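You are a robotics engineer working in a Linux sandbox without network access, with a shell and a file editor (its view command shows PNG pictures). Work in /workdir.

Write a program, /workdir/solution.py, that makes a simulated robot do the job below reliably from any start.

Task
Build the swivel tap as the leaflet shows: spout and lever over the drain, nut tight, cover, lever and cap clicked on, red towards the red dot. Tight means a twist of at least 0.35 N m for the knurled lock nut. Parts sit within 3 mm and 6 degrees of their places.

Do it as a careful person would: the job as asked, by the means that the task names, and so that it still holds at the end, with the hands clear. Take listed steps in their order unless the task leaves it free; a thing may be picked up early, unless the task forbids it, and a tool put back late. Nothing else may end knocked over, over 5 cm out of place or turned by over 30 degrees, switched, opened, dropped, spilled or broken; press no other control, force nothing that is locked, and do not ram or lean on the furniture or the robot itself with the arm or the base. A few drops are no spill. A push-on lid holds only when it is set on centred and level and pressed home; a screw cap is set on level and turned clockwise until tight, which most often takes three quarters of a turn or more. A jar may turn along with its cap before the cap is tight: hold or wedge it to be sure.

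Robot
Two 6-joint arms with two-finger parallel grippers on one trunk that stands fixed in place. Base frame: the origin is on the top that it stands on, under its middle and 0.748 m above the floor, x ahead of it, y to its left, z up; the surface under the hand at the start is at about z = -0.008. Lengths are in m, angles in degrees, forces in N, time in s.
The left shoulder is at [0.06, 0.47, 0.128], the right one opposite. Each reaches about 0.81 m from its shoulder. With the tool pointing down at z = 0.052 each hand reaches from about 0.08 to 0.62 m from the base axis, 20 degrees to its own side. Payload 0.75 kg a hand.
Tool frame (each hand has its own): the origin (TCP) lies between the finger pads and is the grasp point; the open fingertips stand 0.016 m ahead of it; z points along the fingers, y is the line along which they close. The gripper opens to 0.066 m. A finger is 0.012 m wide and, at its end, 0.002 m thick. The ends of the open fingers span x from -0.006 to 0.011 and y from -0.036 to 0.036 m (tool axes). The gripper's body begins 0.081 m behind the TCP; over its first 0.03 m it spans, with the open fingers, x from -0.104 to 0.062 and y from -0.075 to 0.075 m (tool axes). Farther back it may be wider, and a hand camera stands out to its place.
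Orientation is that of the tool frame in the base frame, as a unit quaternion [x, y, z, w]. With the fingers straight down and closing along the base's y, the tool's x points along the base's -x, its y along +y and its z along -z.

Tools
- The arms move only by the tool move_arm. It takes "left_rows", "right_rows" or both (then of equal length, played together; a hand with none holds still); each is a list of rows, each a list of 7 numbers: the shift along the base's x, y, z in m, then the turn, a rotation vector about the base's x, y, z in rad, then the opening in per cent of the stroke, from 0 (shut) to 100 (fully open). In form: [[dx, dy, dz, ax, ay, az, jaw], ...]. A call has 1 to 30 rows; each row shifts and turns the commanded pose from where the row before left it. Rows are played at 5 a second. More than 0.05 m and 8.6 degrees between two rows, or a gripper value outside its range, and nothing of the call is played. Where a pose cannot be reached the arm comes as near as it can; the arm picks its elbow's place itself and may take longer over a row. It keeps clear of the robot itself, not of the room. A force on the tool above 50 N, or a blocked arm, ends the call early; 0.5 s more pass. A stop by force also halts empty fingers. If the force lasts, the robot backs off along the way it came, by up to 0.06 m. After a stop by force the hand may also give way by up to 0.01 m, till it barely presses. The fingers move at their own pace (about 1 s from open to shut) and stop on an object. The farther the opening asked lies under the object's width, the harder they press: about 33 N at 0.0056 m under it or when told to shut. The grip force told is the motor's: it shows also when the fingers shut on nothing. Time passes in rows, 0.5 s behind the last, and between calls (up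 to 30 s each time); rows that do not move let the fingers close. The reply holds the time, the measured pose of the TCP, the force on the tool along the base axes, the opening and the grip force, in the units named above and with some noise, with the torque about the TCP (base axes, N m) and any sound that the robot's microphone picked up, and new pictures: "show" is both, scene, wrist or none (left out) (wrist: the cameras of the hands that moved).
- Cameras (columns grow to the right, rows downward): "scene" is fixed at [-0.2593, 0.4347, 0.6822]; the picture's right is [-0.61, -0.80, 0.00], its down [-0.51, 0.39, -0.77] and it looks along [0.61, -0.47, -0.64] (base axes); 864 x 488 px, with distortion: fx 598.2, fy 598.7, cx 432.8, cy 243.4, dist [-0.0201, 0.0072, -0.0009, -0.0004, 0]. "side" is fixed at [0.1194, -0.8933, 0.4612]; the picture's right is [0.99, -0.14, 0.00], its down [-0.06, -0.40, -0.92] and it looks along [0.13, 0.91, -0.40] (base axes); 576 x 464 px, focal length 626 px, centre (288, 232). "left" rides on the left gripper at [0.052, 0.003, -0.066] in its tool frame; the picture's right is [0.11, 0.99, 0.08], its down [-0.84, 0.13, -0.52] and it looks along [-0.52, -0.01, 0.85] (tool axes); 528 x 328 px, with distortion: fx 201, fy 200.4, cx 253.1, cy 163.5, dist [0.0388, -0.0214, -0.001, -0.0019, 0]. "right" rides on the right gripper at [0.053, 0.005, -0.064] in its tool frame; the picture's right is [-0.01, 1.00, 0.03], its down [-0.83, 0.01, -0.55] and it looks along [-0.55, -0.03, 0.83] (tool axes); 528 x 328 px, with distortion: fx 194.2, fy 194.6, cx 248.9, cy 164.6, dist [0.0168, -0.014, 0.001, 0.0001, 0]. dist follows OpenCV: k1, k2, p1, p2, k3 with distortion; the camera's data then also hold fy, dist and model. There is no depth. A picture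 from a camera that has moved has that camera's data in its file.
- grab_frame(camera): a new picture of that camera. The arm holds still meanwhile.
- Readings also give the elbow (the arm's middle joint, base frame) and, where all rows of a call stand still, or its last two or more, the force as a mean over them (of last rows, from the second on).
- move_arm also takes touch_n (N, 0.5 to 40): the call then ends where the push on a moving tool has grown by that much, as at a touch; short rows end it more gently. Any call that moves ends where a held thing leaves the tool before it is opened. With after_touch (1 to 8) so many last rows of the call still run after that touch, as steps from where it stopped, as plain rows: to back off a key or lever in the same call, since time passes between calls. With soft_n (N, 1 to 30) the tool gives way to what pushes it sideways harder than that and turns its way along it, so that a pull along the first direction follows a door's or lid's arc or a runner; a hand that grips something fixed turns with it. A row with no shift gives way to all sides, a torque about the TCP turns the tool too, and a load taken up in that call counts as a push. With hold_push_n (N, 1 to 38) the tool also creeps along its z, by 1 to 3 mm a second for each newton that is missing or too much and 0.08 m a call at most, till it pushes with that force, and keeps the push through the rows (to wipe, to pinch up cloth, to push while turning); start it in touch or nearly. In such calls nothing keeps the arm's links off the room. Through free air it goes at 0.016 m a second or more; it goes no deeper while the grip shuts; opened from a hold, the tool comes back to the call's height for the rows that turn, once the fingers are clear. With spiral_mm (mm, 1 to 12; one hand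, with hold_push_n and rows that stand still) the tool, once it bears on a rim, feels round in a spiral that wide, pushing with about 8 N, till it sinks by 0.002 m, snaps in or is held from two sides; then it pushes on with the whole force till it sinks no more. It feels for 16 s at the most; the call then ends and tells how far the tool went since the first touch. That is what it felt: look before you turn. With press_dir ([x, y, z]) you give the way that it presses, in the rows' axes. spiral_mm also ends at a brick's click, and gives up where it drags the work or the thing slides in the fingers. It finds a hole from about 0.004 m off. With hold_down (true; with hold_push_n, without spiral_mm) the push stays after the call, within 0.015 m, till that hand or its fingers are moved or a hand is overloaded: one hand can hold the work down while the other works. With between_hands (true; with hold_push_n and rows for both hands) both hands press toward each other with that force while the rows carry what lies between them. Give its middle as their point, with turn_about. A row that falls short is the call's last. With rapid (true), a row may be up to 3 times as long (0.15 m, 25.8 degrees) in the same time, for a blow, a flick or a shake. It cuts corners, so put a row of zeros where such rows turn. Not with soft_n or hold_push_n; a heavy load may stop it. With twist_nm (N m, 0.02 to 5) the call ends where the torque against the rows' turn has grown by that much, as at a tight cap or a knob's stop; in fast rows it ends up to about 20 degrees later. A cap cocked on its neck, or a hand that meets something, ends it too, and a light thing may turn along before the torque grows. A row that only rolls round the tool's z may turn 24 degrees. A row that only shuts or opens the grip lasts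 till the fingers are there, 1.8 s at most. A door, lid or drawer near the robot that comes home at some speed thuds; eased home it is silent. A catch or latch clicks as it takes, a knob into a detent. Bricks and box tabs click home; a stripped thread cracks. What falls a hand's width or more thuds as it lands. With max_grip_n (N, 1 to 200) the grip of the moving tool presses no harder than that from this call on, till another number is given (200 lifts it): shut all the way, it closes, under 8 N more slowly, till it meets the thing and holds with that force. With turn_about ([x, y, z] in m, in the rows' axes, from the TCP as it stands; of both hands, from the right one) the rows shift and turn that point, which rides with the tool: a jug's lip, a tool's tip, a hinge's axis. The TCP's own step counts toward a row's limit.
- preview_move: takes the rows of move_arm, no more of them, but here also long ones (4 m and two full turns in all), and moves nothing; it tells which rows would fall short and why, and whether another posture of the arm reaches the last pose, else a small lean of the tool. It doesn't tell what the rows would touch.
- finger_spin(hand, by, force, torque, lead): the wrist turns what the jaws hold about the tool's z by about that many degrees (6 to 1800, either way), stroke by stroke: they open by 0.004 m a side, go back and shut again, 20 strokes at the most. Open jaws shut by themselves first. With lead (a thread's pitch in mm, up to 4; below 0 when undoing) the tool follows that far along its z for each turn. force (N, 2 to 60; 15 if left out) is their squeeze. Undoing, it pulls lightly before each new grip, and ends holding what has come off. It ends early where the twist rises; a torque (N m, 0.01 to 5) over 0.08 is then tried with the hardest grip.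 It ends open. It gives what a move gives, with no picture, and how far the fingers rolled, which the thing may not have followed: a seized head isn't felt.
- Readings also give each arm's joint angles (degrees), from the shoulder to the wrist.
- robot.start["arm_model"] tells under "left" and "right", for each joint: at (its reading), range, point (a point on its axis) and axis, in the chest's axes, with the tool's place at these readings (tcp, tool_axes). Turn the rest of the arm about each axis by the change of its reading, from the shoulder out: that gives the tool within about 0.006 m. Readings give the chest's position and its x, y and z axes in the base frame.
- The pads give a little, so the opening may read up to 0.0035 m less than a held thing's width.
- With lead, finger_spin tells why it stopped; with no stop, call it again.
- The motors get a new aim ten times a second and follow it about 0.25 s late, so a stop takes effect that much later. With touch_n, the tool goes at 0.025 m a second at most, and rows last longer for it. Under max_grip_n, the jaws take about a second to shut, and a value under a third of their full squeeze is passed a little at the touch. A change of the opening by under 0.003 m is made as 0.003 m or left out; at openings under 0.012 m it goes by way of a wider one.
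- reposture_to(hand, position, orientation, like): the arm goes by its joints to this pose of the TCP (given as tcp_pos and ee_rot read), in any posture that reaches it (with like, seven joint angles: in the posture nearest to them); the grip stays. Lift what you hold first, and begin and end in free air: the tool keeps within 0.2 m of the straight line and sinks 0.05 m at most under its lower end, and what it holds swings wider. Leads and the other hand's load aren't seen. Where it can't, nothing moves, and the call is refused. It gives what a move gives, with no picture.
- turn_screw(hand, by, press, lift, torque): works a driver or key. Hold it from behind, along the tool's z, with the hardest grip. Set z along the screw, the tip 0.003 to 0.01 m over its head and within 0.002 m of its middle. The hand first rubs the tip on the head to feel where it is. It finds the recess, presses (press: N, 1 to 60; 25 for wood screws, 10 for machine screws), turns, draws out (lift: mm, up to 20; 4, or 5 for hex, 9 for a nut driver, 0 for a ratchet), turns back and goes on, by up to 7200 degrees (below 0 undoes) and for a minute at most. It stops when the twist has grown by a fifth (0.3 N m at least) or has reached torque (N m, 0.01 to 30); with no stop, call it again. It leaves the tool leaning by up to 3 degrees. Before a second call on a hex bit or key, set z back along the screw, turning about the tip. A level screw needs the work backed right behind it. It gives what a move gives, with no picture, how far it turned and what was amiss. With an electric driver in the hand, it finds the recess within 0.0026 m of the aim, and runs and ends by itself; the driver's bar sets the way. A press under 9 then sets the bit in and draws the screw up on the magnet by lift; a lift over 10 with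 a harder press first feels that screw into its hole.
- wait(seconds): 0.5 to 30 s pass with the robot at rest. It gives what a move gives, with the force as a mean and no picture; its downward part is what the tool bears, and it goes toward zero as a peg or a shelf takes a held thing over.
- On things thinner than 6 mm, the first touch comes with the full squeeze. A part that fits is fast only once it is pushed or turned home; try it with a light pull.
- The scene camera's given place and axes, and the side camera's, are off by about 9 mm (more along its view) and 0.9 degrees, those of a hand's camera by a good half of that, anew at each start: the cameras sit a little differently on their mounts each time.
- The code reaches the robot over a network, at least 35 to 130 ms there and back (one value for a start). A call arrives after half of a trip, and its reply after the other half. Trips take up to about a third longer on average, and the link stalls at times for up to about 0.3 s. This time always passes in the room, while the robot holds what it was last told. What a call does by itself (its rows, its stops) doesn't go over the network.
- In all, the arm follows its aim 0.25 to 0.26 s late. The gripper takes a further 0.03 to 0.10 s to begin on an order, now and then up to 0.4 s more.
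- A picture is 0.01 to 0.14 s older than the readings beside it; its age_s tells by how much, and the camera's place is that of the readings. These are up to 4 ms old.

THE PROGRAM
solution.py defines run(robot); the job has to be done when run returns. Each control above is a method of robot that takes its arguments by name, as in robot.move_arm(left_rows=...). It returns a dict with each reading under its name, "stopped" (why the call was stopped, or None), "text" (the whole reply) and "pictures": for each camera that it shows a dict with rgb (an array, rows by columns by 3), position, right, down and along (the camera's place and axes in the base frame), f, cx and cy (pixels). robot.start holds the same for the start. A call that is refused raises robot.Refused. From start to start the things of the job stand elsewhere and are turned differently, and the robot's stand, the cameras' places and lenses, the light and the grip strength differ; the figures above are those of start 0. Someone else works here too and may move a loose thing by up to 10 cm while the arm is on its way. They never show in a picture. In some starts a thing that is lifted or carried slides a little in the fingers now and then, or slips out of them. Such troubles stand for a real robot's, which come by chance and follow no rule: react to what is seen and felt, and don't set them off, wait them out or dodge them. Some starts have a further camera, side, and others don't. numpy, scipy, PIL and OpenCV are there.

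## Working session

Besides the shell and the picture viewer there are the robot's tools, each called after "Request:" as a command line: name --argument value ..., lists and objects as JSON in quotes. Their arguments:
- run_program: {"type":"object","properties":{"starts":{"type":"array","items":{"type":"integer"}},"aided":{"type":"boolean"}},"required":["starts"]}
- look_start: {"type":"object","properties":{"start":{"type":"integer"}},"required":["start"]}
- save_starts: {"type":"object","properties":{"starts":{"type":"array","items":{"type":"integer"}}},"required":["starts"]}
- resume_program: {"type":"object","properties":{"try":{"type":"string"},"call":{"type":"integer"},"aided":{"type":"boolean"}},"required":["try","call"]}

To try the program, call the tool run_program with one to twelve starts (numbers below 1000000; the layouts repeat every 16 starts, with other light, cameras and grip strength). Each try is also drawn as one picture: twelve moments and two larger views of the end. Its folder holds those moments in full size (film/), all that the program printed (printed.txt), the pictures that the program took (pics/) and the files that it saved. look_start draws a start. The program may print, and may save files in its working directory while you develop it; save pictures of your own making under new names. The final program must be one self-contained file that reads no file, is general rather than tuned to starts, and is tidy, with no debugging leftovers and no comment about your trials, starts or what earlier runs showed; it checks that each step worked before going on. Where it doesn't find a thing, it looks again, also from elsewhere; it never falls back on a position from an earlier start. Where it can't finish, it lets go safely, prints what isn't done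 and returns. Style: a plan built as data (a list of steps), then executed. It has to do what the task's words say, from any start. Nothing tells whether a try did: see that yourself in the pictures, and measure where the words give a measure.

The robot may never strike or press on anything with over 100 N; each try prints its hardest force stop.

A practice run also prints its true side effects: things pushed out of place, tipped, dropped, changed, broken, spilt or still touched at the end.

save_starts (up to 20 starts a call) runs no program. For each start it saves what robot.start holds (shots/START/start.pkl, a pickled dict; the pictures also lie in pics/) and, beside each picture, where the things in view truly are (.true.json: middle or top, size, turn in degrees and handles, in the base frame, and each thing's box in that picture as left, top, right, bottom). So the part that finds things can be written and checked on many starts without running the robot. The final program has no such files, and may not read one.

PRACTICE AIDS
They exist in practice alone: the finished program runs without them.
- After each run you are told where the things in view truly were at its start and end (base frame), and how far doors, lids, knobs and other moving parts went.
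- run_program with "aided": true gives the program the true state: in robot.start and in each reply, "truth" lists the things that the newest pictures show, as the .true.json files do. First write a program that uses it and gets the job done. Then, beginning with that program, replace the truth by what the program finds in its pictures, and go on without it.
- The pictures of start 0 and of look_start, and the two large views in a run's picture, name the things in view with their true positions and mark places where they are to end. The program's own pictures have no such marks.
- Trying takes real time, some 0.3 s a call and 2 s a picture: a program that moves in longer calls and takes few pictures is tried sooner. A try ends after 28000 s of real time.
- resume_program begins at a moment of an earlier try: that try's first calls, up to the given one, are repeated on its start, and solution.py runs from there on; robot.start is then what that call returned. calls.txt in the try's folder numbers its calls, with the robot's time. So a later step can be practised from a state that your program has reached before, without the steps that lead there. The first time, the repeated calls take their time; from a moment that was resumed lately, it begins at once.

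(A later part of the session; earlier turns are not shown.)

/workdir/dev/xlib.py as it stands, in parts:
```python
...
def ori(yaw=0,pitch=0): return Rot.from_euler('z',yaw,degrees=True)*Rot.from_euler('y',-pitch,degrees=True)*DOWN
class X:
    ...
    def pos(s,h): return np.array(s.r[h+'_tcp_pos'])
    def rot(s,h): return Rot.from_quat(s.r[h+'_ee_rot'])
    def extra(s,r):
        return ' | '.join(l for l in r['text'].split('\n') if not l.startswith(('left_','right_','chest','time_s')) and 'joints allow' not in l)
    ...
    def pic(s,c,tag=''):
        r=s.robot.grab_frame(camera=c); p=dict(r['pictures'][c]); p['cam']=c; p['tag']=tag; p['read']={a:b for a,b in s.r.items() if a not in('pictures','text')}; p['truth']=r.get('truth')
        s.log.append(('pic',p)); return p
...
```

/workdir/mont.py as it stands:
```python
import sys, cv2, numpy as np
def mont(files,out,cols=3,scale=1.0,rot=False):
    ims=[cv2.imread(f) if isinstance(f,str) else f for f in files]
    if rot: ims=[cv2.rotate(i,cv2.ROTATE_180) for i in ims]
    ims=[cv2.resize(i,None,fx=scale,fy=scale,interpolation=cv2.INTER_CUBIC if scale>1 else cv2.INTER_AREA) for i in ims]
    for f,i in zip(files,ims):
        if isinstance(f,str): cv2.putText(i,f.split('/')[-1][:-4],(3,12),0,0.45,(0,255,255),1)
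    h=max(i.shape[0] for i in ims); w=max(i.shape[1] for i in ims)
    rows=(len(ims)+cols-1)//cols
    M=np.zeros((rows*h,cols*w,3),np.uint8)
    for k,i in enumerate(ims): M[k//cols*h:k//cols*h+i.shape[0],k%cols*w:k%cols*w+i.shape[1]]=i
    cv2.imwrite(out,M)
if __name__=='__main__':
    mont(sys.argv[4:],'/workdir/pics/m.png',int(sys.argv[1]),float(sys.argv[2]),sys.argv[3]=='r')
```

Request:
run_program --starts '[0]' --aided true

```text
start 0: the program ran to its end; ended at 70 s after 65 calls; force stops 0; side effects: none; picture: runs/003_start0/film.png
truly, at the start (base frame, m): slide ring middle [0.326, 0.245, -0.004], turned 76.0 degrees; chrome spout middle [0.47, 0.144, 0.013], turned -174.0 degrees; slide ring middle [0.191, 0.221, -0.004], turned 60.0 degrees; tap cartridge middle [0.197, -0.017, 0.024], turned 19.0 degrees; knurled lock nut middle [0.23, -0.279, 0.0], turned -34.0 degrees; dome cover middle [0.325, -0.37, 0.005], turned 65.0 degrees; tap lever middle [0.403, -0.095, 0.007], turned -150.0 degrees; index cap middle [0.371, -0.249, -0.003], turned -52.0 degrees; leaflet middle [0.64, 0.093, 0.131], turned -81.0 degrees
truly, at the end (base frame, m): slide ring middle [0.326, 0.245, -0.004], turned 76.0 degrees; chrome spout middle [0.47, 0.144, 0.013], turned -174.0 degrees; slide ring middle [0.191, 0.221, -0.004], turned 60.0 degrees; tap cartridge middle [0.197, -0.017, 0.024], turned 19.0 degrees; knurled lock nut middle [0.23, -0.279, 0.0], turned -34.0 degrees; dome cover middle [0.325, -0.37, 0.005], turned 65.0 degrees; tap lever middle [0.403, -0.095, 0.007], turned -150.0 degrees; index cap middle [0.371, -0.249, -0.003], turned -52.0 degrees; leaflet middle [0.64, 0.093, 0.131], turned -81.0 degrees
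truly, parts that move: plumbing toolbox lid turns from 0 (shut) to 105 (open) degrees: -0 at the start, -0 to -0 on the way, -0 at the end
egrees)
right go [0.435 0.06  0.16 ] err [-119.4  -34.6    8.5] [ 0.34 -0.11  0.11] [-1.4, -1.9, 0.0] 35.5
   >> right hand out of reach, approached as far as the arm can: row 1 (row 1: the arm is stretched; short by 0.025 m and 0.0 degrees)
   >> right hand out of reach, approached as far as the arm can: row 1 (row 1: the arm is stretched; short by 0.025 m and 0.0 degrees)
right go [0.435 0.06  0.2  ] err [-116.9  -36.1  -31.8] [ 0.34 -0.11  0.11] [-1.7, -2.1, 1.1] 37.0
right go [0.34 0.   0.2 ] err [ 3.8 -2.2  0.2] [-0.18 -0.18  0.08] [3.9, 6.6, 1.2] 40.3
right go [0.34 0.   0.13] err [-1.6 -0.8 -2.2] [ 0.33  0.13 -0.19] [-0.6, -0.7, 1.0] 42.2
   >> right hand out of reach, approached as far as the arm can: row 2 (row 2: the arm can't take that pose from this posture; short by 0.005 m and 2.0 degrees)
   >> right hand out of reach, approached as far as the arm can: row 1 (row 1: the arm can't take that pose from this posture; short by 0.007 m and 2.0 degrees)
right go [0.34 0.   0.1 ] err [1.  1.2 6.3] [-0.91  0.99 -0.17] [0.8, 0.7, 1.6] 44.4
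   >> right hand out of reach, approached as far as the arm can: row 1 (row 1: the arm can't take that pose from this posture; short by 0.019 m and 2.0 degrees)
right go [0.34 0.   0.2 ] err [ -3.8   2.  -13.9] [-1.12  1.15  0.68] [-1.0, 0.0, -3.3] 46.9
right go [ 0.19 -0.06  0.2 ] err [-1.2 -2.1  3.9] [-0.06 -0.02  0.12] [1.5, 2.4, 1.7] 49.5
right go [ 0.19  -0.06   0.075] err [ 0.4 -0.2  0.2] [ 0.16 -0.31  0.11] [1.7, 0.3, 2.3] 51.9
right go [ 0.19 -0.06  0.2 ] err [-1.4  1.1 -0.8] [-0.13  0.24  0.13] [-0.8, 0.4, -3.1] 54.2
right go [ 0.25 -0.3   0.25] err [3.  1.5 6.5] [ 0.57 -0.69 -1.03] [0.6, 1.3, 2.9] 57.8
left go [0.211 0.221 0.18 ] err [-0.5  6.  -4.4] [0.46 0.11 0.  ] [-1.3, 4.5, -3.0] 59.5
left go [0.211 0.221 0.035] err [-0.3 -0.9 -0.3] [ 0.11 -0.23  0.34] [2.0, 0.2, 1.4] 61.8
left go [0.211 0.221 0.18 ] err [ -4.2   1.7 -12.6] [ 1.38  0.92 -0.11] [-0.7, -0.4, -2.8] 63.5
   >> left hand out of reach, approached as far as the arm can: row 11 (row 11: the arm is stretched; short by 0.01 m and 0.0 degrees)
left go [0.49  0.114 0.18 ] err [-10.1   0.8  -0.6] [-0.34  0.57 -0.34] [-4.2, 3.1, -1.4] 66.4
left go [0.49  0.114 0.12 ] err [-1.5  1.6 -5. ] [0.46 0.57 0.  ] [0.5, -0.1, -2.8] 68.5
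   >> left hand out of reach, approached as far as the arm can: row 3 (row 3: the arm is stretched; short by 0.021 m and 0.0 degrees)
left go [0.49  0.114 0.18 ] err [-1.  -2.1 -6.5] [-0.92 -1.03 -0.46] [-4.1, 3.7, 0.7] 69.8
```

```bash
cd /workdir; head -32 runs/003_start0/printed.txt | cut -c1-220; ls runs/003_start0 runs/003_start0/pics/*.png | xargs -n 20 | sed 's#runs/003_start0/pics/##g'; python3 mont.py 3 1.2 r $(ls runs/003_start0/pics/*.png | grep -v 000_)
```

```text
left go [0.25 0.35 0.25] err [-1.4  1.6  0.6] [ 0.    0.23 -0.46] [2.3, -3.4, 3.6] 2.7
right go [ 0.345 -0.37   0.18 ] err [-0.6  1.   4.4] [ 0.23  0.34 -0.11] [4.3, 2.9, 2.2] 5.3
right go [ 0.345 -0.37   0.053] err [ 0.4 -1.8 -0.6] [ 0.46 -0.34  0.11] [0.9, -0.1, 3.0] 7.6
right go [ 0.345 -0.37   0.18 ] err [ -4.6  -1.8 -11.7] [-0.46  1.26 -0.34] [-0.1, -1.1, -3.7] 9.2
right go [ 0.25  -0.279  0.18 ] err [5.2 3.6 6.8] [-0.34 -0.69  0.34] [3.9, 3.0, 1.3] 10.8
right go [ 0.25  -0.279  0.043] err [-0.8  0.3 -1.6] [ 0.34 -0.23  0.  ] [0.0, 1.5, 2.7] 13.1
right go [ 0.25  -0.279  0.18 ] err [ -1.6  -3.  -11.2] [-1.26  1.03  0.  ] [-0.6, 1.1, -3.4] 14.7
right go [ 0.391 -0.249  0.18 ] err [-2.8  1.8  2.9] [ 0.11  0.11 -0.34] [-6.2, -2.2, -2.8] 16.3
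right go [ 0.391 -0.249  0.037] err [ 0.5 -0.4 -1.2] [ 0.46 -0.34  0.34] [0.4, 1.3, 1.4] 18.7
right go [ 0.391 -0.249  0.18 ] err [ -2.4  -3.5 -15.3] [-1.26  1.72  0.57] [0.8, -0.2, -3.1] 20.3
right go [ 0.423 -0.095  0.18 ] err [ 2.3 -1.2  5.5] [ 0.23 -0.69 -0.23] [-7.6, -8.2, -4.4] 22.1
right go [ 0.423 -0.095  0.057] err [-0.3 -0.4 -1.3] [ 0.    0.23 -0.34] [0.1, 0.1, 1.9] 24.4
right go [ 0.423 -0.095  0.18 ] err [ -1.5   1.8 -10.8] [-0.8   1.03  0.  ] [-5.9, -6.7, -3.5] 26.0
right go [ 0.217 -0.017  0.18 ] err [-0.2  1.3  1.2] [-0.46 -0.92  0.57] [2.0, 9.2, 1.9] 28.1
right go [ 0.217 -0.017  0.091] err [-0.3 -0.6 -0.6] [ 0.23  0.23 -0.23] [0.3, 0.9, 2.3] 30.3
right go [ 0.217 -0.017  0.18 ] err [  0.5  -1.2 -18.9] [-1.83  0.69 -0.34] [-0.9, -1.0, -3.2] 31.5
   >> right hand out of reach, approached as far as the arm can: row 5 (row 5: the arm is stretched; short by 0.024 m and 0.0 degrees)
   >> right hand out of reach, approached as far as the arm can: row 1 (row 1: the arm is stretched; short by 0.026 m and 0.0 degrees)
right go [0.385 0.06  0.16 ] err [-72.  -34.3   9.2] [ 0.23 -0.11  0.11] [-2.2, -1.8, 0.9] 33.9
   >> right hand out of reach, approached as far as the arm can: row 1 (row 1: the arm is stretched; short by 0.025 m and 0.0 degrees)
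   >> right hand out of reach, approached as far as the arm can: row 1 (row 1: the arm is stretched; short by 0.023 m and 0.0 degrees)
right go [0.435 0.06  0.16 ] err [-119.4  -34.6    8.5] [ 0.34 -0.11  0.11] [-1.4, -1.9, 0.0] 35.5
   >> right hand out of reach, approached as far as the arm can: row 1 (row 1: the arm is stretched; short by 0.025 m and 0.0 degrees)
   >> right hand out of reach, approached as far as the arm can: row 1 (row 1: the arm is stretched; short by 0.025 m and 0.0 degrees)
right go [0.435 0.06  0.2  ] err [-116.9  -36.1  -31.8] [ 0.34 -0.11  0.11] [-1.7, -2.1, 1.1] 37.0
right go [0.34 0.   0.2 ] err [ 3.8 -2.2  0.2] [-0.18 -0.18  0.08] [3.9, 6.6, 1.2] 40.3
right go [0.34 0.   0.13] err [-1.6 -0.8 -2.2] [ 0.33  0.13 -0.19] [-0.6, -0.7, 1.0] 42.2
   >> right hand out of reach, approached as far as the arm can: row 2 (row 2: the arm can't take that pose from this posture; short by 0.005 m and 2.0 degrees)
   >> right hand out of reach, approached as far as the arm can: row 1 (row 1: the arm can't take that pose from this posture; short by 0.007 m and 2.0 degrees)
right go [0.34 0.   0.1 ] err [1.  1.2 6.3] [-0.91  0.99 -0.17] [0.8, 0.7, 1.6] 44.4
   >> right hand out of reach, approached as far as the arm can: row 1 (row 1: the arm can't take that pose from this posture; short by 0.019 m and 2.0 degrees)
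right go [0.34 0.   0.2 ] err [ -3.8   2.  -13.9] [-1.12  1.15  0.68] [-1.0, 0.0, -3.3] 46.9
000_left.png 000_right.png 000_scene.png 000_side.png 007_right.png 013_right.png 019_right.png 025_right.png 031_right.png 036_right.png 039_right.png 045_right.png 048_right.png 051_right.png 060_right.png 069_left.png 075_left.png runs/003_start0: calls.txt film
film.png log.pkl pics printed.txt solution.py
```

View /workdir/pics/m.png

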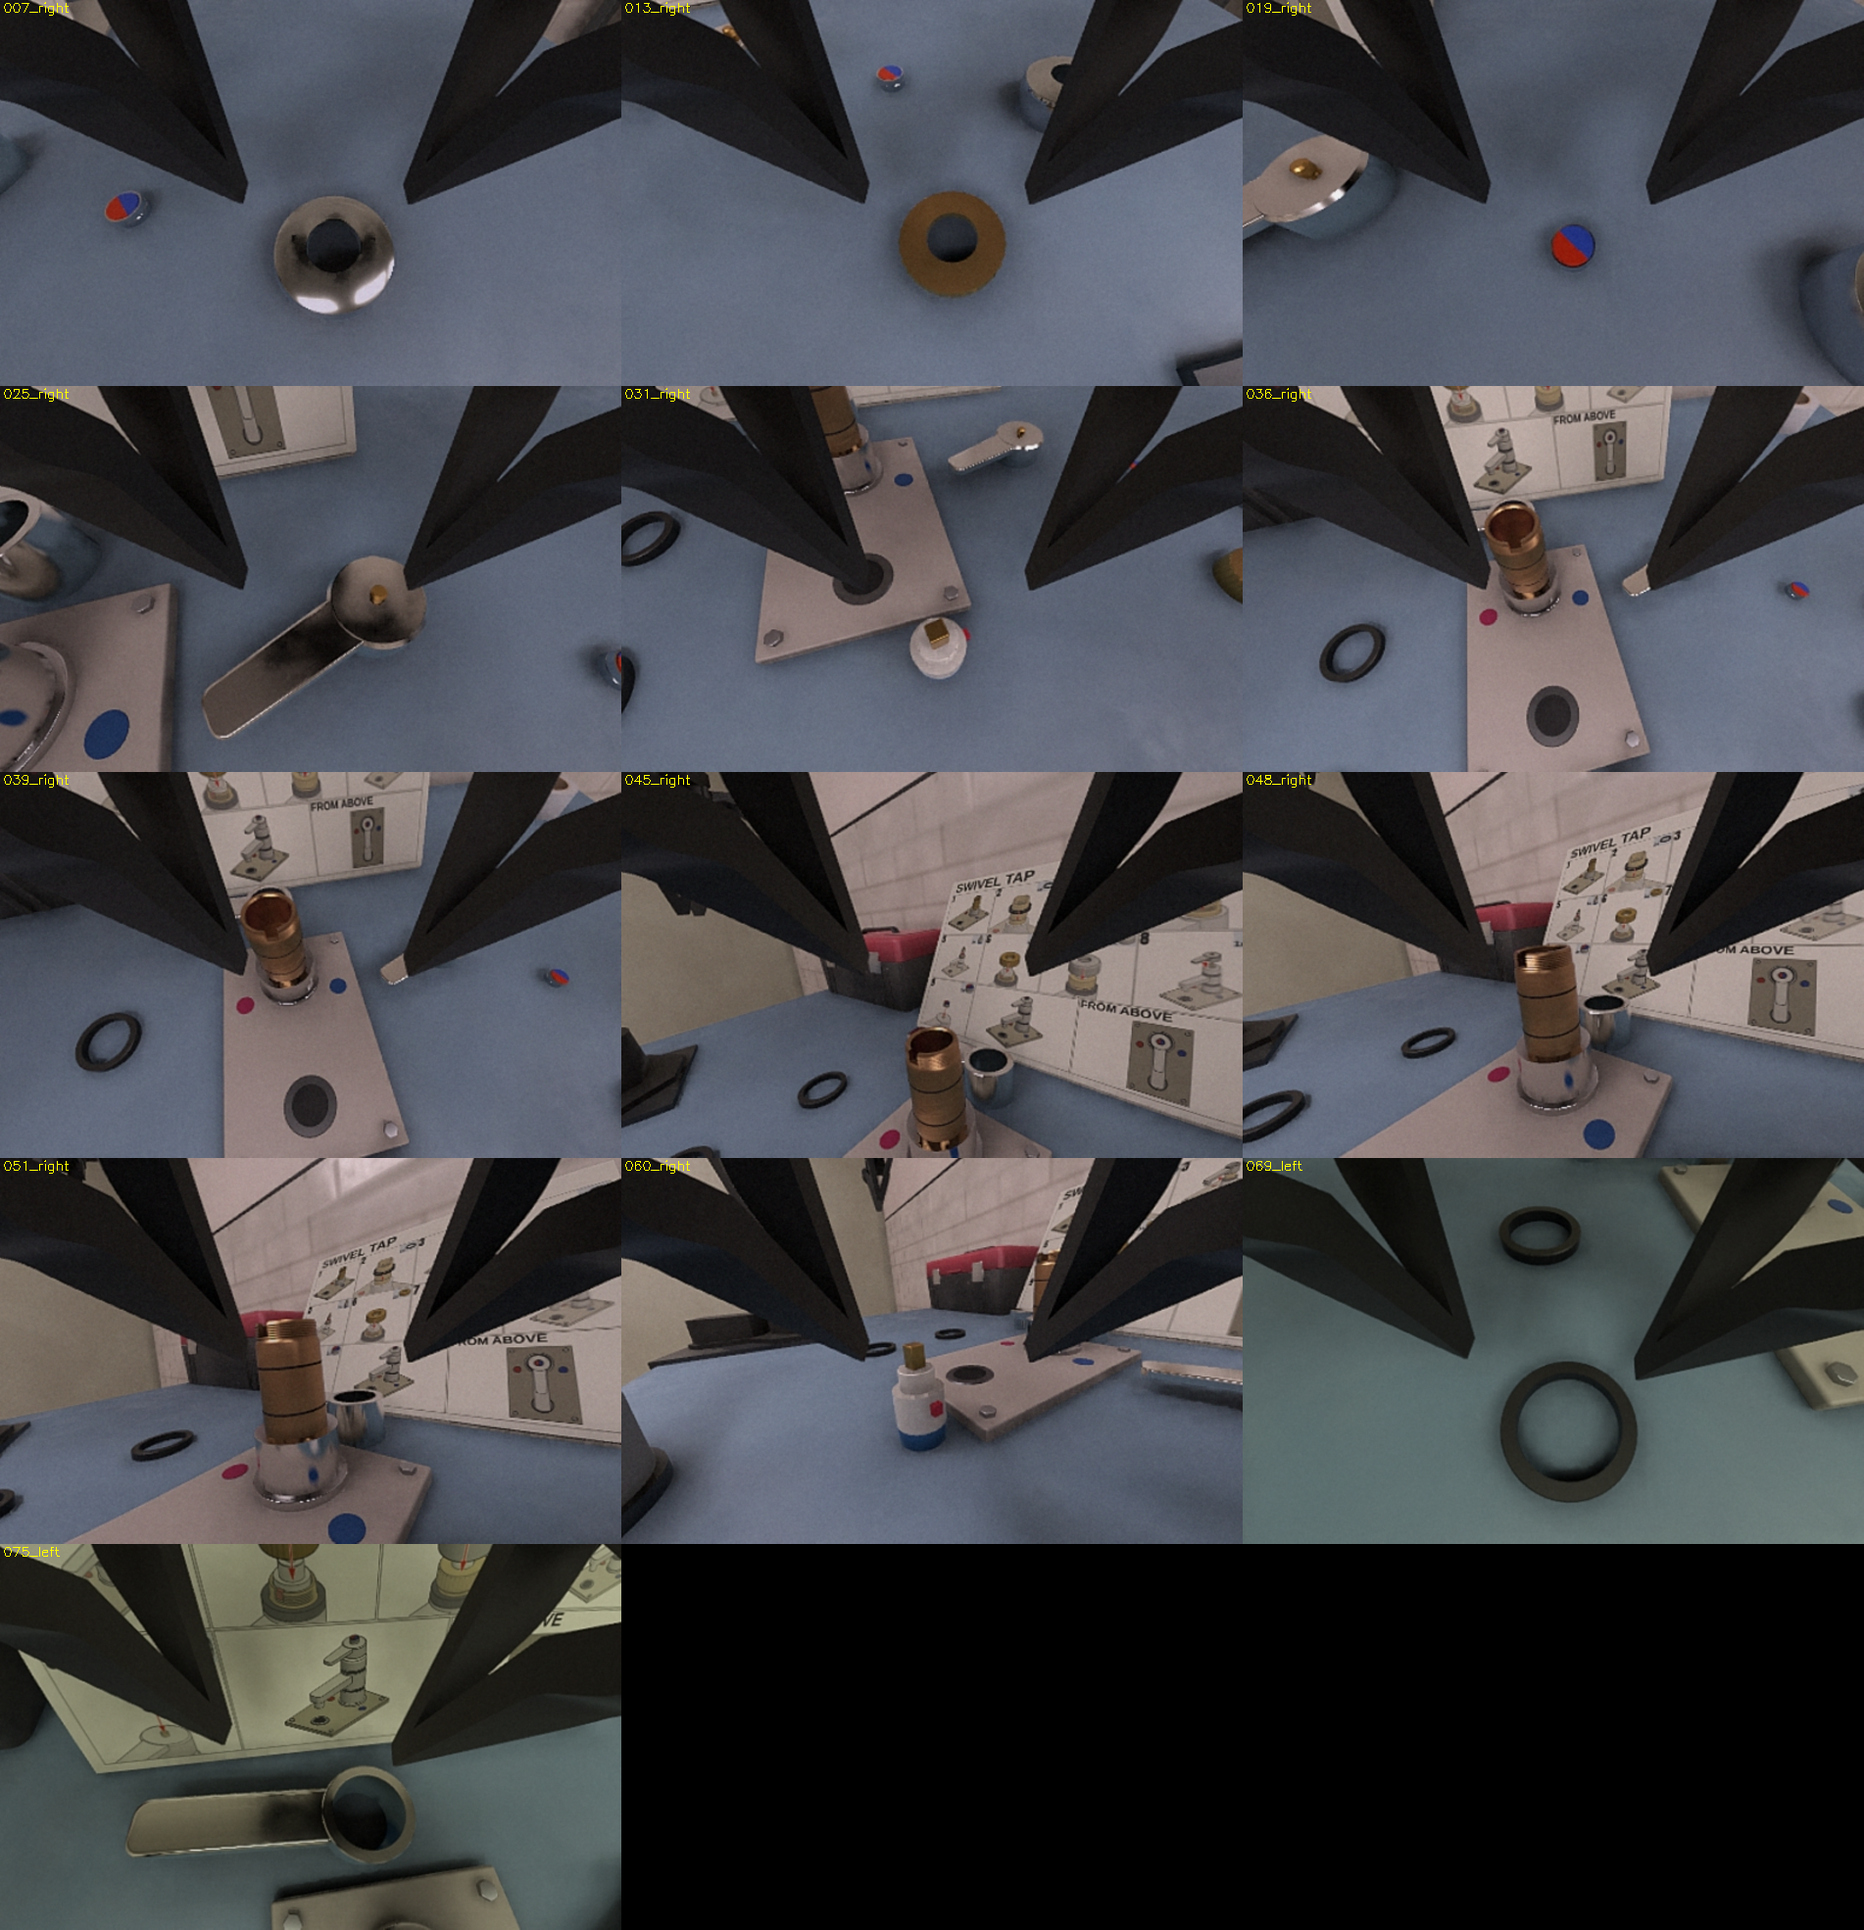

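Request:
save_starts --starts '[16,17,18,19,20,21,22,23,24,25,26,27,28,29,30,31,32,33,48,160]'

```text
shots/16: start.pkl, pics/000_scene.true.json, pics/000_right.true.json, pics/000_left.true.json, pics/000_side.true.json
shots/17: start.pkl, pics/000_scene.true.json, pics/000_right.true.json, pics/000_left.true.json, pics/000_side.true.json
shots/18: start.pkl, pics/000_scene.true.json, pics/000_right.true.json, pics/000_left.true.json, pics/000_side.true.json
shots/19: start.pkl, pics/000_scene.true.json, pics/000_right.true.json, pics/000_left.true.json, pics/000_side.true.json
shots/20: start.pkl, pics/000_scene.true.json, pics/000_right.true.json, pics/000_left.true.json, pics/000_side.true.json
shots/21: start.pkl, pics/000_scene.true.json, pics/000_right.true.json, pics/000_left.true.json, pics/000_side.true.json
shots/22: start.pkl, pics/000_scene.true.json, pics/000_right.true.json, pics/000_left.true.json, pics/000_side.true.json
shots/23: start.pkl, pics/000_scene.true.json, pics/000_right.true.json, pics/000_left.true.json, pics/000_side.true.json
shots/24: start.pkl, pics/000_scene.true.json, pics/000_right.true.json, pics/000_left.true.json, pics/000_side.true.json
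shots/25: start.pkl, pics/000_scene.true.json, pics/000_right.true.json, pics/000_left.true.json, pics/000_side.true.json
shots/26: start.pkl, pics/000_scene.true.json, pics/000_right.true.json, pics/000_left.true.json, pics/000_side.true.json
shots/27: start.pkl, pics/000_scene.true.json, pics/000_right.true.json, pics/000_left.true.json, pics/000_side.true.json
shots/28: start.pkl, pics/000_scene.true.json, pics/000_right.true.json, pics/000_left.true.json, pics/000_side.true.json
shots/29: start.pkl, pics/000_scene.true.json, pics/000_right.true.json, pics/000_left.true.json, pics/000_side.true.json
shots/30: start.pkl, pics/000_scene.true.json, pics/000_right.true.json, pics/000_left.true.json, pics/000_side.true.json
shots/31: start.pkl, pics/000_scene.true.json, pics/000_right.true.json, pics/000_left.true.json, pics/000_side.true.json
shots/32: start.pkl, pics/000_scene.true.json, pics/000_right.true.json, pics/000_left.true.json, pics/000_side.true.json
shots/33: start.pkl, pics/000_scene.true.json, pics/000_right.true.json, pics/000_left.true.json, pics/000_side.true.json
shots/48: start.pkl, pics/000_scene.true.json, pics/000_right.true.json, pics/000_left.true.json, pics/000_side.true.json
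shots/160: start.pkl, pics/000_scene.true.json, pics/000_right.true.json, pics/000_left.true.json, pics/000_side.true.json
```

```bash
cd /workdir; python3 -c "
import json,pickle
for i in [0,16,32,48,160,1,17,33,2,18]:
    d={}
    import glob
    for f in glob.glob(f'shots/{i}/pics/*.true.json'):
        for t in json.load(open(f))['things']:
            d[(t['name'],tuple(t['centre']))]=t
    s=pickle.load(open(f'shots/{i}/start.pkl','rb'))
    print(i, len(s['pictures']),' '.join(f\"{t['name'].split()[-1][:4]}({t['centre'][0]:.2f},{t['centre'][1]:.2f},{t.get('yaw')})\" for k,t in sorted(d.items()) if 'tool' not in k[0]), [ (t['size'][1],t['foot_top_z'][0]) for t in d.values() if 'spout' in t['name']], {t['tilt'] for t in d.values() if 'tilt' in t})
"
cat >> dev/xlib.py <<'EOF'
L1=np.hypot(0.3,0.06); A1=np.arctan2(0.06,0.3); L2=0.3; L3=0.1998
def Rz(a): c,s=np.cos(a),np.sin(a); return np.array([[c,-s,0],[s,c,0],[0,0,1]])
def Ry(a): c,s=np.cos(a),np.sin(a); return np.array([[c,0,s],[0,1,0],[-s,0,c]])
SH={'left':np.array([0.06,0.47,0.1278]),'right':np.array([0.06,-0.47,0.1278])}
def fk(h,q):
    B=Rz(q[0]); E=B@Ry(q[1]+q[2]); R=E@Rz(q[3])@Ry(q[4])@Rz(q[5])
    return SH[h]+(B@Ry(q[1]+A1))[:,2]*L1+E[:,2]*L2+R[:,2]*L3,R
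def ik(h,p,R):
    w=p-R[:,2]*L3-SH[h]; q0=np.arctan2(w[1],w[0]); d=np.linalg.norm(w)
    c=(d*d-L1*L1-L2*L2)/(2*L1*L2)
    if c>1: return None
    e=np.arccos(c); a=np.arctan2(np.hypot(w[0],w[1]),w[2])-np.arctan2(L2*np.sin(e),L1+L2*c)
    q1=a-A1; q2=e+A1
    M=(Rz(q0)@Ry(q1+q2)).T@R
    return np.array([q0,q1,q2,np.arctan2(M[1,2],M[0,2]),np.arccos(M[2,2]),np.arctan2(M[2,1],-M[2,0])])
def goq(x,h,q,hold=0,**k):
    q0=x.qc[h]; p0,R0=fk(h,q0); p1,R1=fk(h,q)
    n=int(max(1,np.ceil(np.linalg.norm(p1-p0)/0.025),np.ceil(np.abs(q-q0).sum()/0.14)))
    rows=[]
    for i in range(1,n+1):
        p,R=fk(h,q0+(q-q0)*i/n); rows.append([*(p-p0),*Rot.from_matrix(R@R0.T).as_rotvec(),x.jaw[h]]); p0,R0=p,R
    rows+=[[0,0,0,0,0,0,x.jaw[h]]]*hold
    for i in range(0,len(rows),30):
        r=x.rows(h,rows[i:i+30],**k)
        if r['stopped']: raise RuntimeError(r['stopped'])
    x.qc[h]=q.copy(); x.log.append(('qc',h,q.copy(),qm(x,h)))
def qm(x,h): return ik(h,x.pos(h),x.rot(h).as_matrix())
EOF
cat > dev/e2.py <<'EOF'
def main(x,robot):
    h='left'; x.qc={}
    print(np.degrees(qm(x,h)),x.r['left_joint angles'],np.degrees(qm(x,'right')),x.r['right_joint angles'])
    x.r=robot.reposture_to(hand='right',position=[0.25,-0.3,0.25],orientation=[0,1,0,0]); print(x.extra(x.r))
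    p=np.array([0.33,0.1,0.17]); R=ori(-40)
    x.r=robot.reposture_to(hand=h,position=list(p),orientation=list(R.as_quat())); print(x.extra(x.r),x.pos(h))
    q0=ik(h,p,R.as_matrix()); x.qc[h]=q0
    x.pic(h,'base')
    for j in range(6):
        out=[]
        for a in (3,2,1,0,-1,-3,-2,-1,0,1,3):
            q=x.qc[h].copy(); q[j]=q0[j]+np.radians(a); goq(x,h,q)
            out.append(np.degrees(qm(x,h)-q0)[j])
            if a in(3,0,-3): x.pic(h,f'j{j}_{a}')
        x.r=robot.wait(seconds=3); out.append(np.degrees(qm(x,h)-q0)[j])
        print(j,np.round(out,2),np.round(np.degrees(qm(x,h)-q),2))
        goq(x,h,q0)
    rng=np.random.default_rng(0); n=0
    while n<50:
        R=(Rot.from_rotvec(rng.normal(0,0.25,3))*ori(rng.uniform(-170,100),rng.uniform(-10,20))).as_matrix()
        d=R@np.array([-0.17,0,0.985]); c=np.array([0.33,0.07,0])-d*rng.uniform(0.2,0.4)+rng.normal(0,0.03,3)
        p=c-R@np.array([0.052,0,-0.066]); q=ik(h,p,R)
        if q is None or p[2]<0.16 or p[0]>0.42 or q[2]<0.6 or q[4]>2.05 or abs(q[5])>2.9 or abs(q[3])>1 or p[0]<0.15: continue
        if min(fk(h,x.qc[h]+(q-x.qc[h])*t)[0][2] for t in np.linspace(0,1,10))<0.15: continue
        goq(x,h,q); x.pic(h,'rand'); n+=1
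        print(np.round(np.degrees(qm(x,h)-q),2))
    for j in (75,50,25,0):
        x.jaw[h]=j; x.rows(h,[[0,0,0,0,0,0,j]]*4); x.pic(h,'jaw'); print(x.r['left_width'],x.r['left_finger_force'])
EOF
cat dev/xlib.py dev/e2.py > solution.py
```

```text
0 4 spou(0.47,0.14,-174.0) cove(0.33,-0.37,65.0) cap(0.37,-0.25,-52.0) nut(0.23,-0.28,-34.0) leaf(0.64,0.09,-81.0) ring(0.19,0.22,60.0) ring(0.33,0.24,76.0) cart(0.20,-0.02,19.0) leve(0.40,-0.10,-150.0) [(0.174, -0.008)] {0}
16 4 spou(0.47,0.14,-174.0) cove(0.33,-0.37,65.0) cap(0.37,-0.25,-52.0) nut(0.23,-0.28,-34.0) leaf(0.64,0.09,-81.0) ring(0.19,0.22,60.0) ring(0.33,0.24,76.0) cart(0.20,-0.02,19.0) leve(0.40,-0.10,-150.0) [(0.174, -0.008)] {0}
32 4 spou(0.47,0.14,-174.0) cove(0.33,-0.37,65.0) cap(0.37,-0.25,-52.0) nut(0.23,-0.28,-34.0) leaf(0.64,0.09,-81.0) ring(0.19,0.22,60.0) ring(0.33,0.24,76.0) cart(0.20,-0.02,19.0) leve(0.40,-0.10,-150.0) [(0.174, -0.008)] {0}
48 4 spou(0.47,0.14,-174.0) cove(0.33,-0.37,65.0) cap(0.37,-0.25,-52.0) nut(0.23,-0.28,-34.0) leaf(0.64,0.09,-81.0) ring(0.19,0.22,60.0) ring(0.33,0.24,76.0) cart(0.20,-0.02,19.0) leve(0.40,-0.10,-150.0) [(0.174, -0.008)] {0}
160 4 spou(0.47,0.14,-174.0) cove(0.33,-0.37,65.0) cap(0.37,-0.25,-52.0) nut(0.23,-0.28,-34.0) leaf(0.64,0.09,-81.0) ring(0.19,0.22,60.0) ring(0.33,0.24,76.0) cart(0.20,-0.02,19.0) leve(0.40,-0.10,-150.0) [(0.174, -0.008)] {0}
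1 4 spou(0.39,-0.09,172.0) cove(0.11,-0.30,-176.0) tape(0.57,-0.43,-115.0) cap(0.20,-0.04,56.0) nut(0.23,-0.33,120.0) ring(0.07,0.18,104.0) ring(0.29,0.43,24.0) cart(0.31,0.25,-107.0) leve(0.44,0.23,-57.0) [(0.169, -0.007)] {0}
17 4 spou(0.39,-0.09,172.0) cove(0.11,-0.30,-176.0) cap(0.20,-0.04,56.0) nut(0.23,-0.33,120.0) leaf(0.65,0.00,-96.0) ring(0.07,0.18,104.0) ring(0.29,0.43,24.0) cart(0.31,0.25,-107.0) leve(0.44,0.23,-57.0) [(0.169, -0.007)] {0}
33 4 spou(0.39,-0.09,172.0) cove(0.11,-0.30,-176.0) tape(0.57,-0.43,-115.0) cap(0.20,-0.04,56.0) nut(0.23,-0.33,120.0) ring(0.07,0.18,104.0) ring(0.29,0.43,24.0) cart(0.31,0.25,-107.0) leve(0.44,0.23,-57.0) [(0.169, -0.007)] {0}
2 4 spou(0.42,0.27,180.0) cove(0.12,-0.22,13.0) cap(0.24,-0.41,-105.0) nut(0.27,-0.29,-82.0) leaf(0.60,-0.07,-95.0) ring(0.11,0.25,78.0) ring(0.33,0.16,-50.0) cart(0.41,-0.13,-31.0) leve(0.27,-0.12,155.0) [(0.157, -0.009)] {0}
18 4 spou(0.42,0.27,180.0) cove(0.12,-0.22,13.0) cap(0.24,-0.41,-105.0) nut(0.27,-0.29,-82.0) leaf(0.60,-0.07,-95.0) ring(0.11,0.25,78.0) ring(0.33,0.16,-50.0) cart(0.41,-0.13,-31.0) leve(0.27,-0.12,155.0) [(0.157, -0.009)] {0}
```

Request:
run_program --starts '[0]' --aided true

```text
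start 0: the program ran to its end; ended at 380 s after 236 calls; force stops 0; side effects: none; picture: runs/005_start0/film.png
truly, at the start (base frame, m): slide ring middle [0.326, 0.245, -0.004], turned 76.0 degrees; chrome spout middle [0.47, 0.144, 0.013], turned -174.0 degrees; slide ring middle [0.191, 0.221, -0.004], turned 60.0 degrees; tap cartridge middle [0.197, -0.017, 0.024], turned 19.0 degrees; knurled lock nut middle [0.23, -0.279, 0.0], turned -34.0 degrees; dome cover middle [0.325, -0.37, 0.005], turned 65.0 degrees; tap lever middle [0.403, -0.095, 0.007], turned -150.0 degrees; index cap middle [0.371, -0.249, -0.003], turned -52.0 degrees; leaflet middle [0.64, 0.093, 0.131], turned -81.0 degrees
truly, at the end (base frame, m): slide ring middle [0.326, 0.245, -0.004], turned 76.0 degrees; chrome spout middle [0.47, 0.144, 0.013], turned -174.0 degrees; slide ring middle [0.191, 0.221, -0.004], turned 60.0 degrees; tap cartridge middle [0.197, -0.017, 0.024], turned 19.0 degrees; knurled lock nut middle [0.23, -0.279, 0.0], turned -34.0 degrees; dome cover middle [0.325, -0.37, 0.005], turned 65.0 degrees; tap lever middle [0.403, -0.095, 0.007], turned -150.0 degrees; index cap middle [0.371, -0.249, -0.003], turned -52.0 degrees; leaflet middle [0.64, 0.093, 0.131], turned -81.0 degrees
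truly, parts that move: plumbing toolbox lid turns from 0 (shut) to 105 (open) degrees: -0 at the start, -0 to -0 on the way, -0 at the end
.44  2.86  1.88  1.01 -1.23 -1.11 -0.57  0.5   1.54  3.5   3.61] [ 0.2   0.61  0.56 -0.01 -0.04 -0.03]
2 [ 2.85  2.69  1.73  1.07  0.06 -1.98 -2.01 -0.82  0.11  1.22  3.18  3.31] [ 0.09  1.57  0.31 -0.05 -0.07 -0.1 ]
3 [ 2.67  2.13  1.33 -0.1  -0.93 -2.69 -2.3  -1.15 -0.01  0.6   2.93  3.06] [ 0.06  1.45  0.63  0.06 -0.03  0.04]
4 [ 2.55  2.3   1.43  0.29 -0.87 -3.19 -2.54 -1.   -0.27  0.41  3.06  3.12] [ 0.04  1.39  0.67  0.11  0.12 -0.05]
5 [ 2.55  2.41  1.44  0.46 -0.73 -2.55 -2.44 -1.39 -0.61  0.52  2.59  2.59] [ 0.14  1.41  0.64  0.04  0.01 -0.41]
[-0.34  1.21  0.12  0.22  0.21  0.52]
[ 0.54  0.51  0.75 -0.21  0.32 -0.29]
[-0.34  1.84  0.61  0.16  0.35 -0.58]
[-0.4   0.61  0.54  0.35 -0.01 -0.53]
[ 0.34  1.7  -0.06  0.01  0.14  0.35]
[-0.24  1.48  0.04  0.12  0.17 -0.27]
[ 0.53  0.32  1.07 -0.44 -0.19  0.52]
[-0.51  1.57 -0.16  0.5   0.09 -0.63]
[-0.43  0.14  1.2  -0.05 -0.23  0.25]
[ 0.17  0.38  0.81  0.11  0.01 -0.75]
[-0.48  0.36  1.13  0.01 -0.11  0.38]
[ 0.14  1.04 -0.12 -0.21  0.46 -0.62]
[-0.46  0.46  1.11 -0.02 -0.11  0.22]
[-0.4   0.75  0.33  0.54  0.27 -0.61]
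[ 0.21  0.92 -0.02  0.28  0.64 -0.49]
[ 0.36  0.27  1.19 -0.36 -0.34  0.14]
[-0.51  1.32 -0.01  0.19  0.3  -0.54]
[-0.47  0.23  1.08  0.56  0.01 -0.86]
[ 0.22  0.36  1.16 -0.43 -0.43  0.03]
[-0.59  1.82  0.11  0.35  0.07 -0.66]
[ 0.22  0.42  0.43 -0.19  0.05  0.07]
[ 0.34  0.81  0.58 -0.4   0.01 -0.69]
[-0.44  2.16 -0.18  0.59  0.14 -0.59]
[ 0.22  0.68  0.77 -0.26  0.08 -0.81]
[ 0.05  1.62 -0.    0.15  0.27 -0.92]
[-0.69  0.25  1.14  0.28 -0.18 -0.07]
[-0.21  0.56  0.08  0.52  0.37 -0.85]
[-0.59  0.25  1.35  0.01 -0.17 -0.07]
[-0.04  0.48  0.87  0.16  0.09 -1.09]
[-0.67  0.44  0.12  0.39  0.12 -1.01]
[-0.49  1.03  0.47  0.42 -0.2  -0.68]
[ 0.06  0.18  1.27  0.19 -0.25 -0.1 ]
[-0.12  1.28  0.02  0.2   0.26 -0.87]
[-0.94  0.3   0.98  0.61  0.1  -1.15]
[-0.1   1.04  0.16  0.35  0.03 -0.54]
[ 0.25  0.47  0.81 -0.52 -0.03 -0.47]
[-0.69  0.36  1.08  0.62 -0.14 -1.05]
[ 0.02  1.79 -0.01 -0.3  -0.25 -0.72]
[ 0.06  1.86 -0.26 -0.32  0.24  0.13]
[-0.87  0.92  0.15  0.57  0.15 -0.98]
[-0.78  0.25  1.15  0.69 -0.28 -1.01]
[ 0.18  1.39  1.04 -0.09  0.06  0.07]
[ 0.02  0.57 -0.3  -0.28  0.39 -0.02]
[ 0.06  0.62  0.54 -0.13  0.07 -0.62]
[-0.72  1.66 -0.49  0.27  0.58 -1.06]
[ 0.18  0.7   0.6  -0.18  0.05  0.03]
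[-0.65  0.63  0.45  0.23  0.3  -0.91]
[ 0.18  1.73  0.34 -0.14 -0.12  0.09]
[-0.66  1.9  -0.27  0.1   0.33 -0.97]
[ 0.13  0.59  0.72 -0.16  0.23 -0.11]
0.0499 0.1
0.0331 0.2
0.017 0.1
0.0 26.0
```

```bash
cd /workdir; head -8 runs/005_start0/printed.txt | cut -c1-250; cat > dev/off.py <<'EOF'
import sys,pickle,glob,json,numpy as np,cv2
sys.path.insert(0,'/workdir'); sys.path.insert(0,'/workdir/dev')
from mont import mont
from scipy.spatial.transform import Rotation as Rot
np.set_printoptions(precision=4,suppress=True,linewidth=200)
def pics(run):
    f=glob.glob(f'/workdir/runs/{run}*/log.pkl')[0]
    return [e[1] for e in pickle.load(open(f,'rb')) if e[0]=='pic']
def bgr(p): return np.ascontiguousarray(p['rgb'][:,:,::-1])
def KD(p): return np.array([[p['f'],0,p['cx']],[0,p.get('fy',p['f']),p['cy']],[0,0,1]]),np.array(p.get('dist',np.zeros(5)),float)
def pose(p): return np.array([p['right'],p['down'],p['along']]).T,np.array(p['position'])
EOF
python3 -c "
from dev.off import *
P=[p for p in pics('005') if p['tag']=='rand']
mont([bgr(p) for p in P[:12]],'pics/m.png',4,0.9)
"
```

```text
[-50.112    7.1273  75.8426  -0.0254  98.2479 -49.8862] [50.1, 7.2, 0.0, 75.8, 0.1, 98.3, 49.8] [ 53.9894  29.2897  42.6819  -0.0338 109.4268  53.4056] [53.9, 29.3, 0.0, 42.7, 0.0, 109.4, 53.3]

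 [0.3285 0.1047 0.1618]
0 [ 2.88  2.53  1.5   0.39 -0.58 -2.69 -2.48 -1.28 -0.19  0.73  2.63  2.63] [-0.37  0.58  0.79  0.06  0.03  0.08]
1 [ 3.33  3.44  2.86  1.88  1.01 -1.23 -1.11 -0.57  0.5   1.54  3.5   3.61] [ 0.2   0.61  0.56 -0.01 -0.04 -0.03]
2 [ 2.85  2.69  1.73  1.07  0.06 -1.98 -2.01 -0.82  0.11  1.22  3.18  3.31] [ 0.09  1.57  0.31 -0.05 -0.07 -0.1 ]
3 [ 2.67  2.13  1.33 -0.1  -0.93 -2.69 -2.3  -1.15 -0.01  0.6   2.93  3.06] [ 0.06  1.45  0.63  0.06 -0.03  0.04]
4 [ 2.55  2.3   1.43  0.29 -0.87 -3.19 -2.54 -1.   -0.27  0.41  3.06  3.12] [ 0.04  1.39  0.67  0.11  0.12 -0.05]
```

View /workdir/pics/m.png

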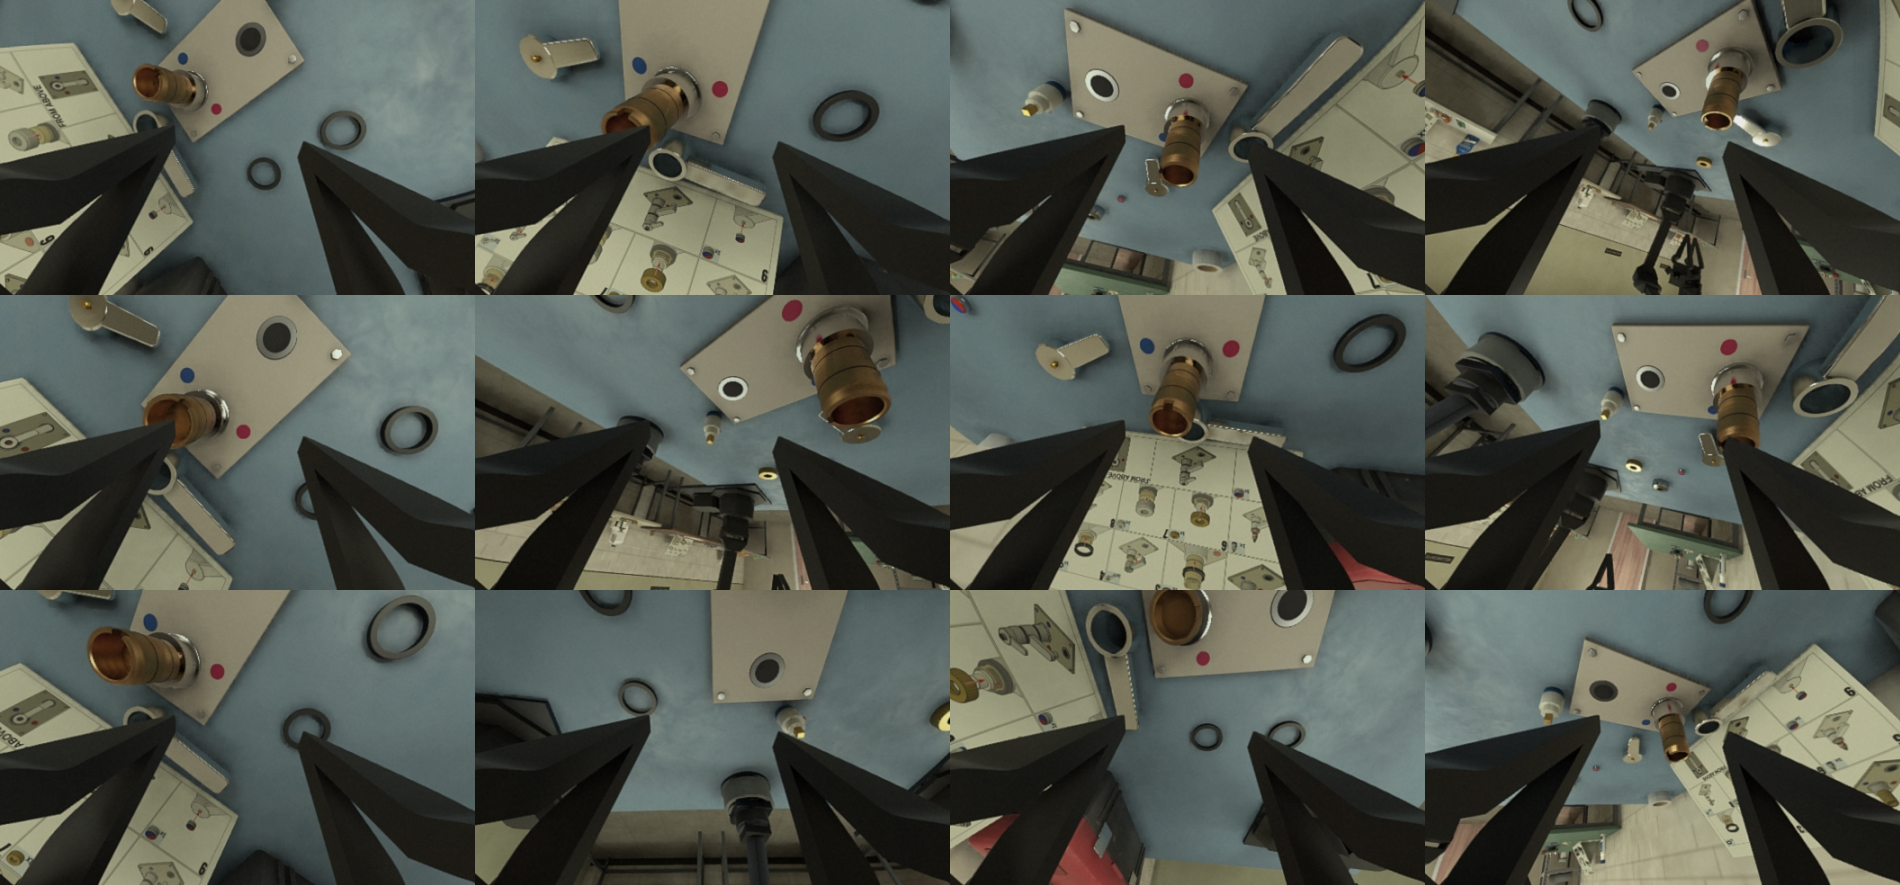

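```bash
cd /workdir; cat > dev/t1.py <<'EOF'
from off import *
s=pickle.load(open('/workdir/shots/0/start.pkl','rb'))
out=[]
for c in ('scene','side'):
    p=s['pictures'][c]; K,D=KD(p); R,t=pose(p)
    xs=np.arange(0.18,0.48,0.0005); ys=np.arange(0.22,-0.08,-0.0005)
    X,Y=np.meshgrid(xs,ys); P=np.stack([X,Y,0*X+0.002],-1).reshape(-1,3)
    uv=cv2.projectPoints((P-t)@R,np.zeros(3),np.zeros(3),K,D)[0].reshape(*X.shape,2).astype(np.float32)
    out.append(cv2.remap(bgr(p),uv,None,cv2.INTER_CUBIC))
P=pics('003')
out.append(cv2.resize(cv2.rotate(bgr(P[9]),cv2.ROTATE_180)[125:325,160:360],None,fx=3,fy=3,interpolation=cv2.INTER_CUBIC))
mont(out,'/workdir/pics/m.png',3)
EOF
python3 dev/t1.py
```

```text
(no output)
```

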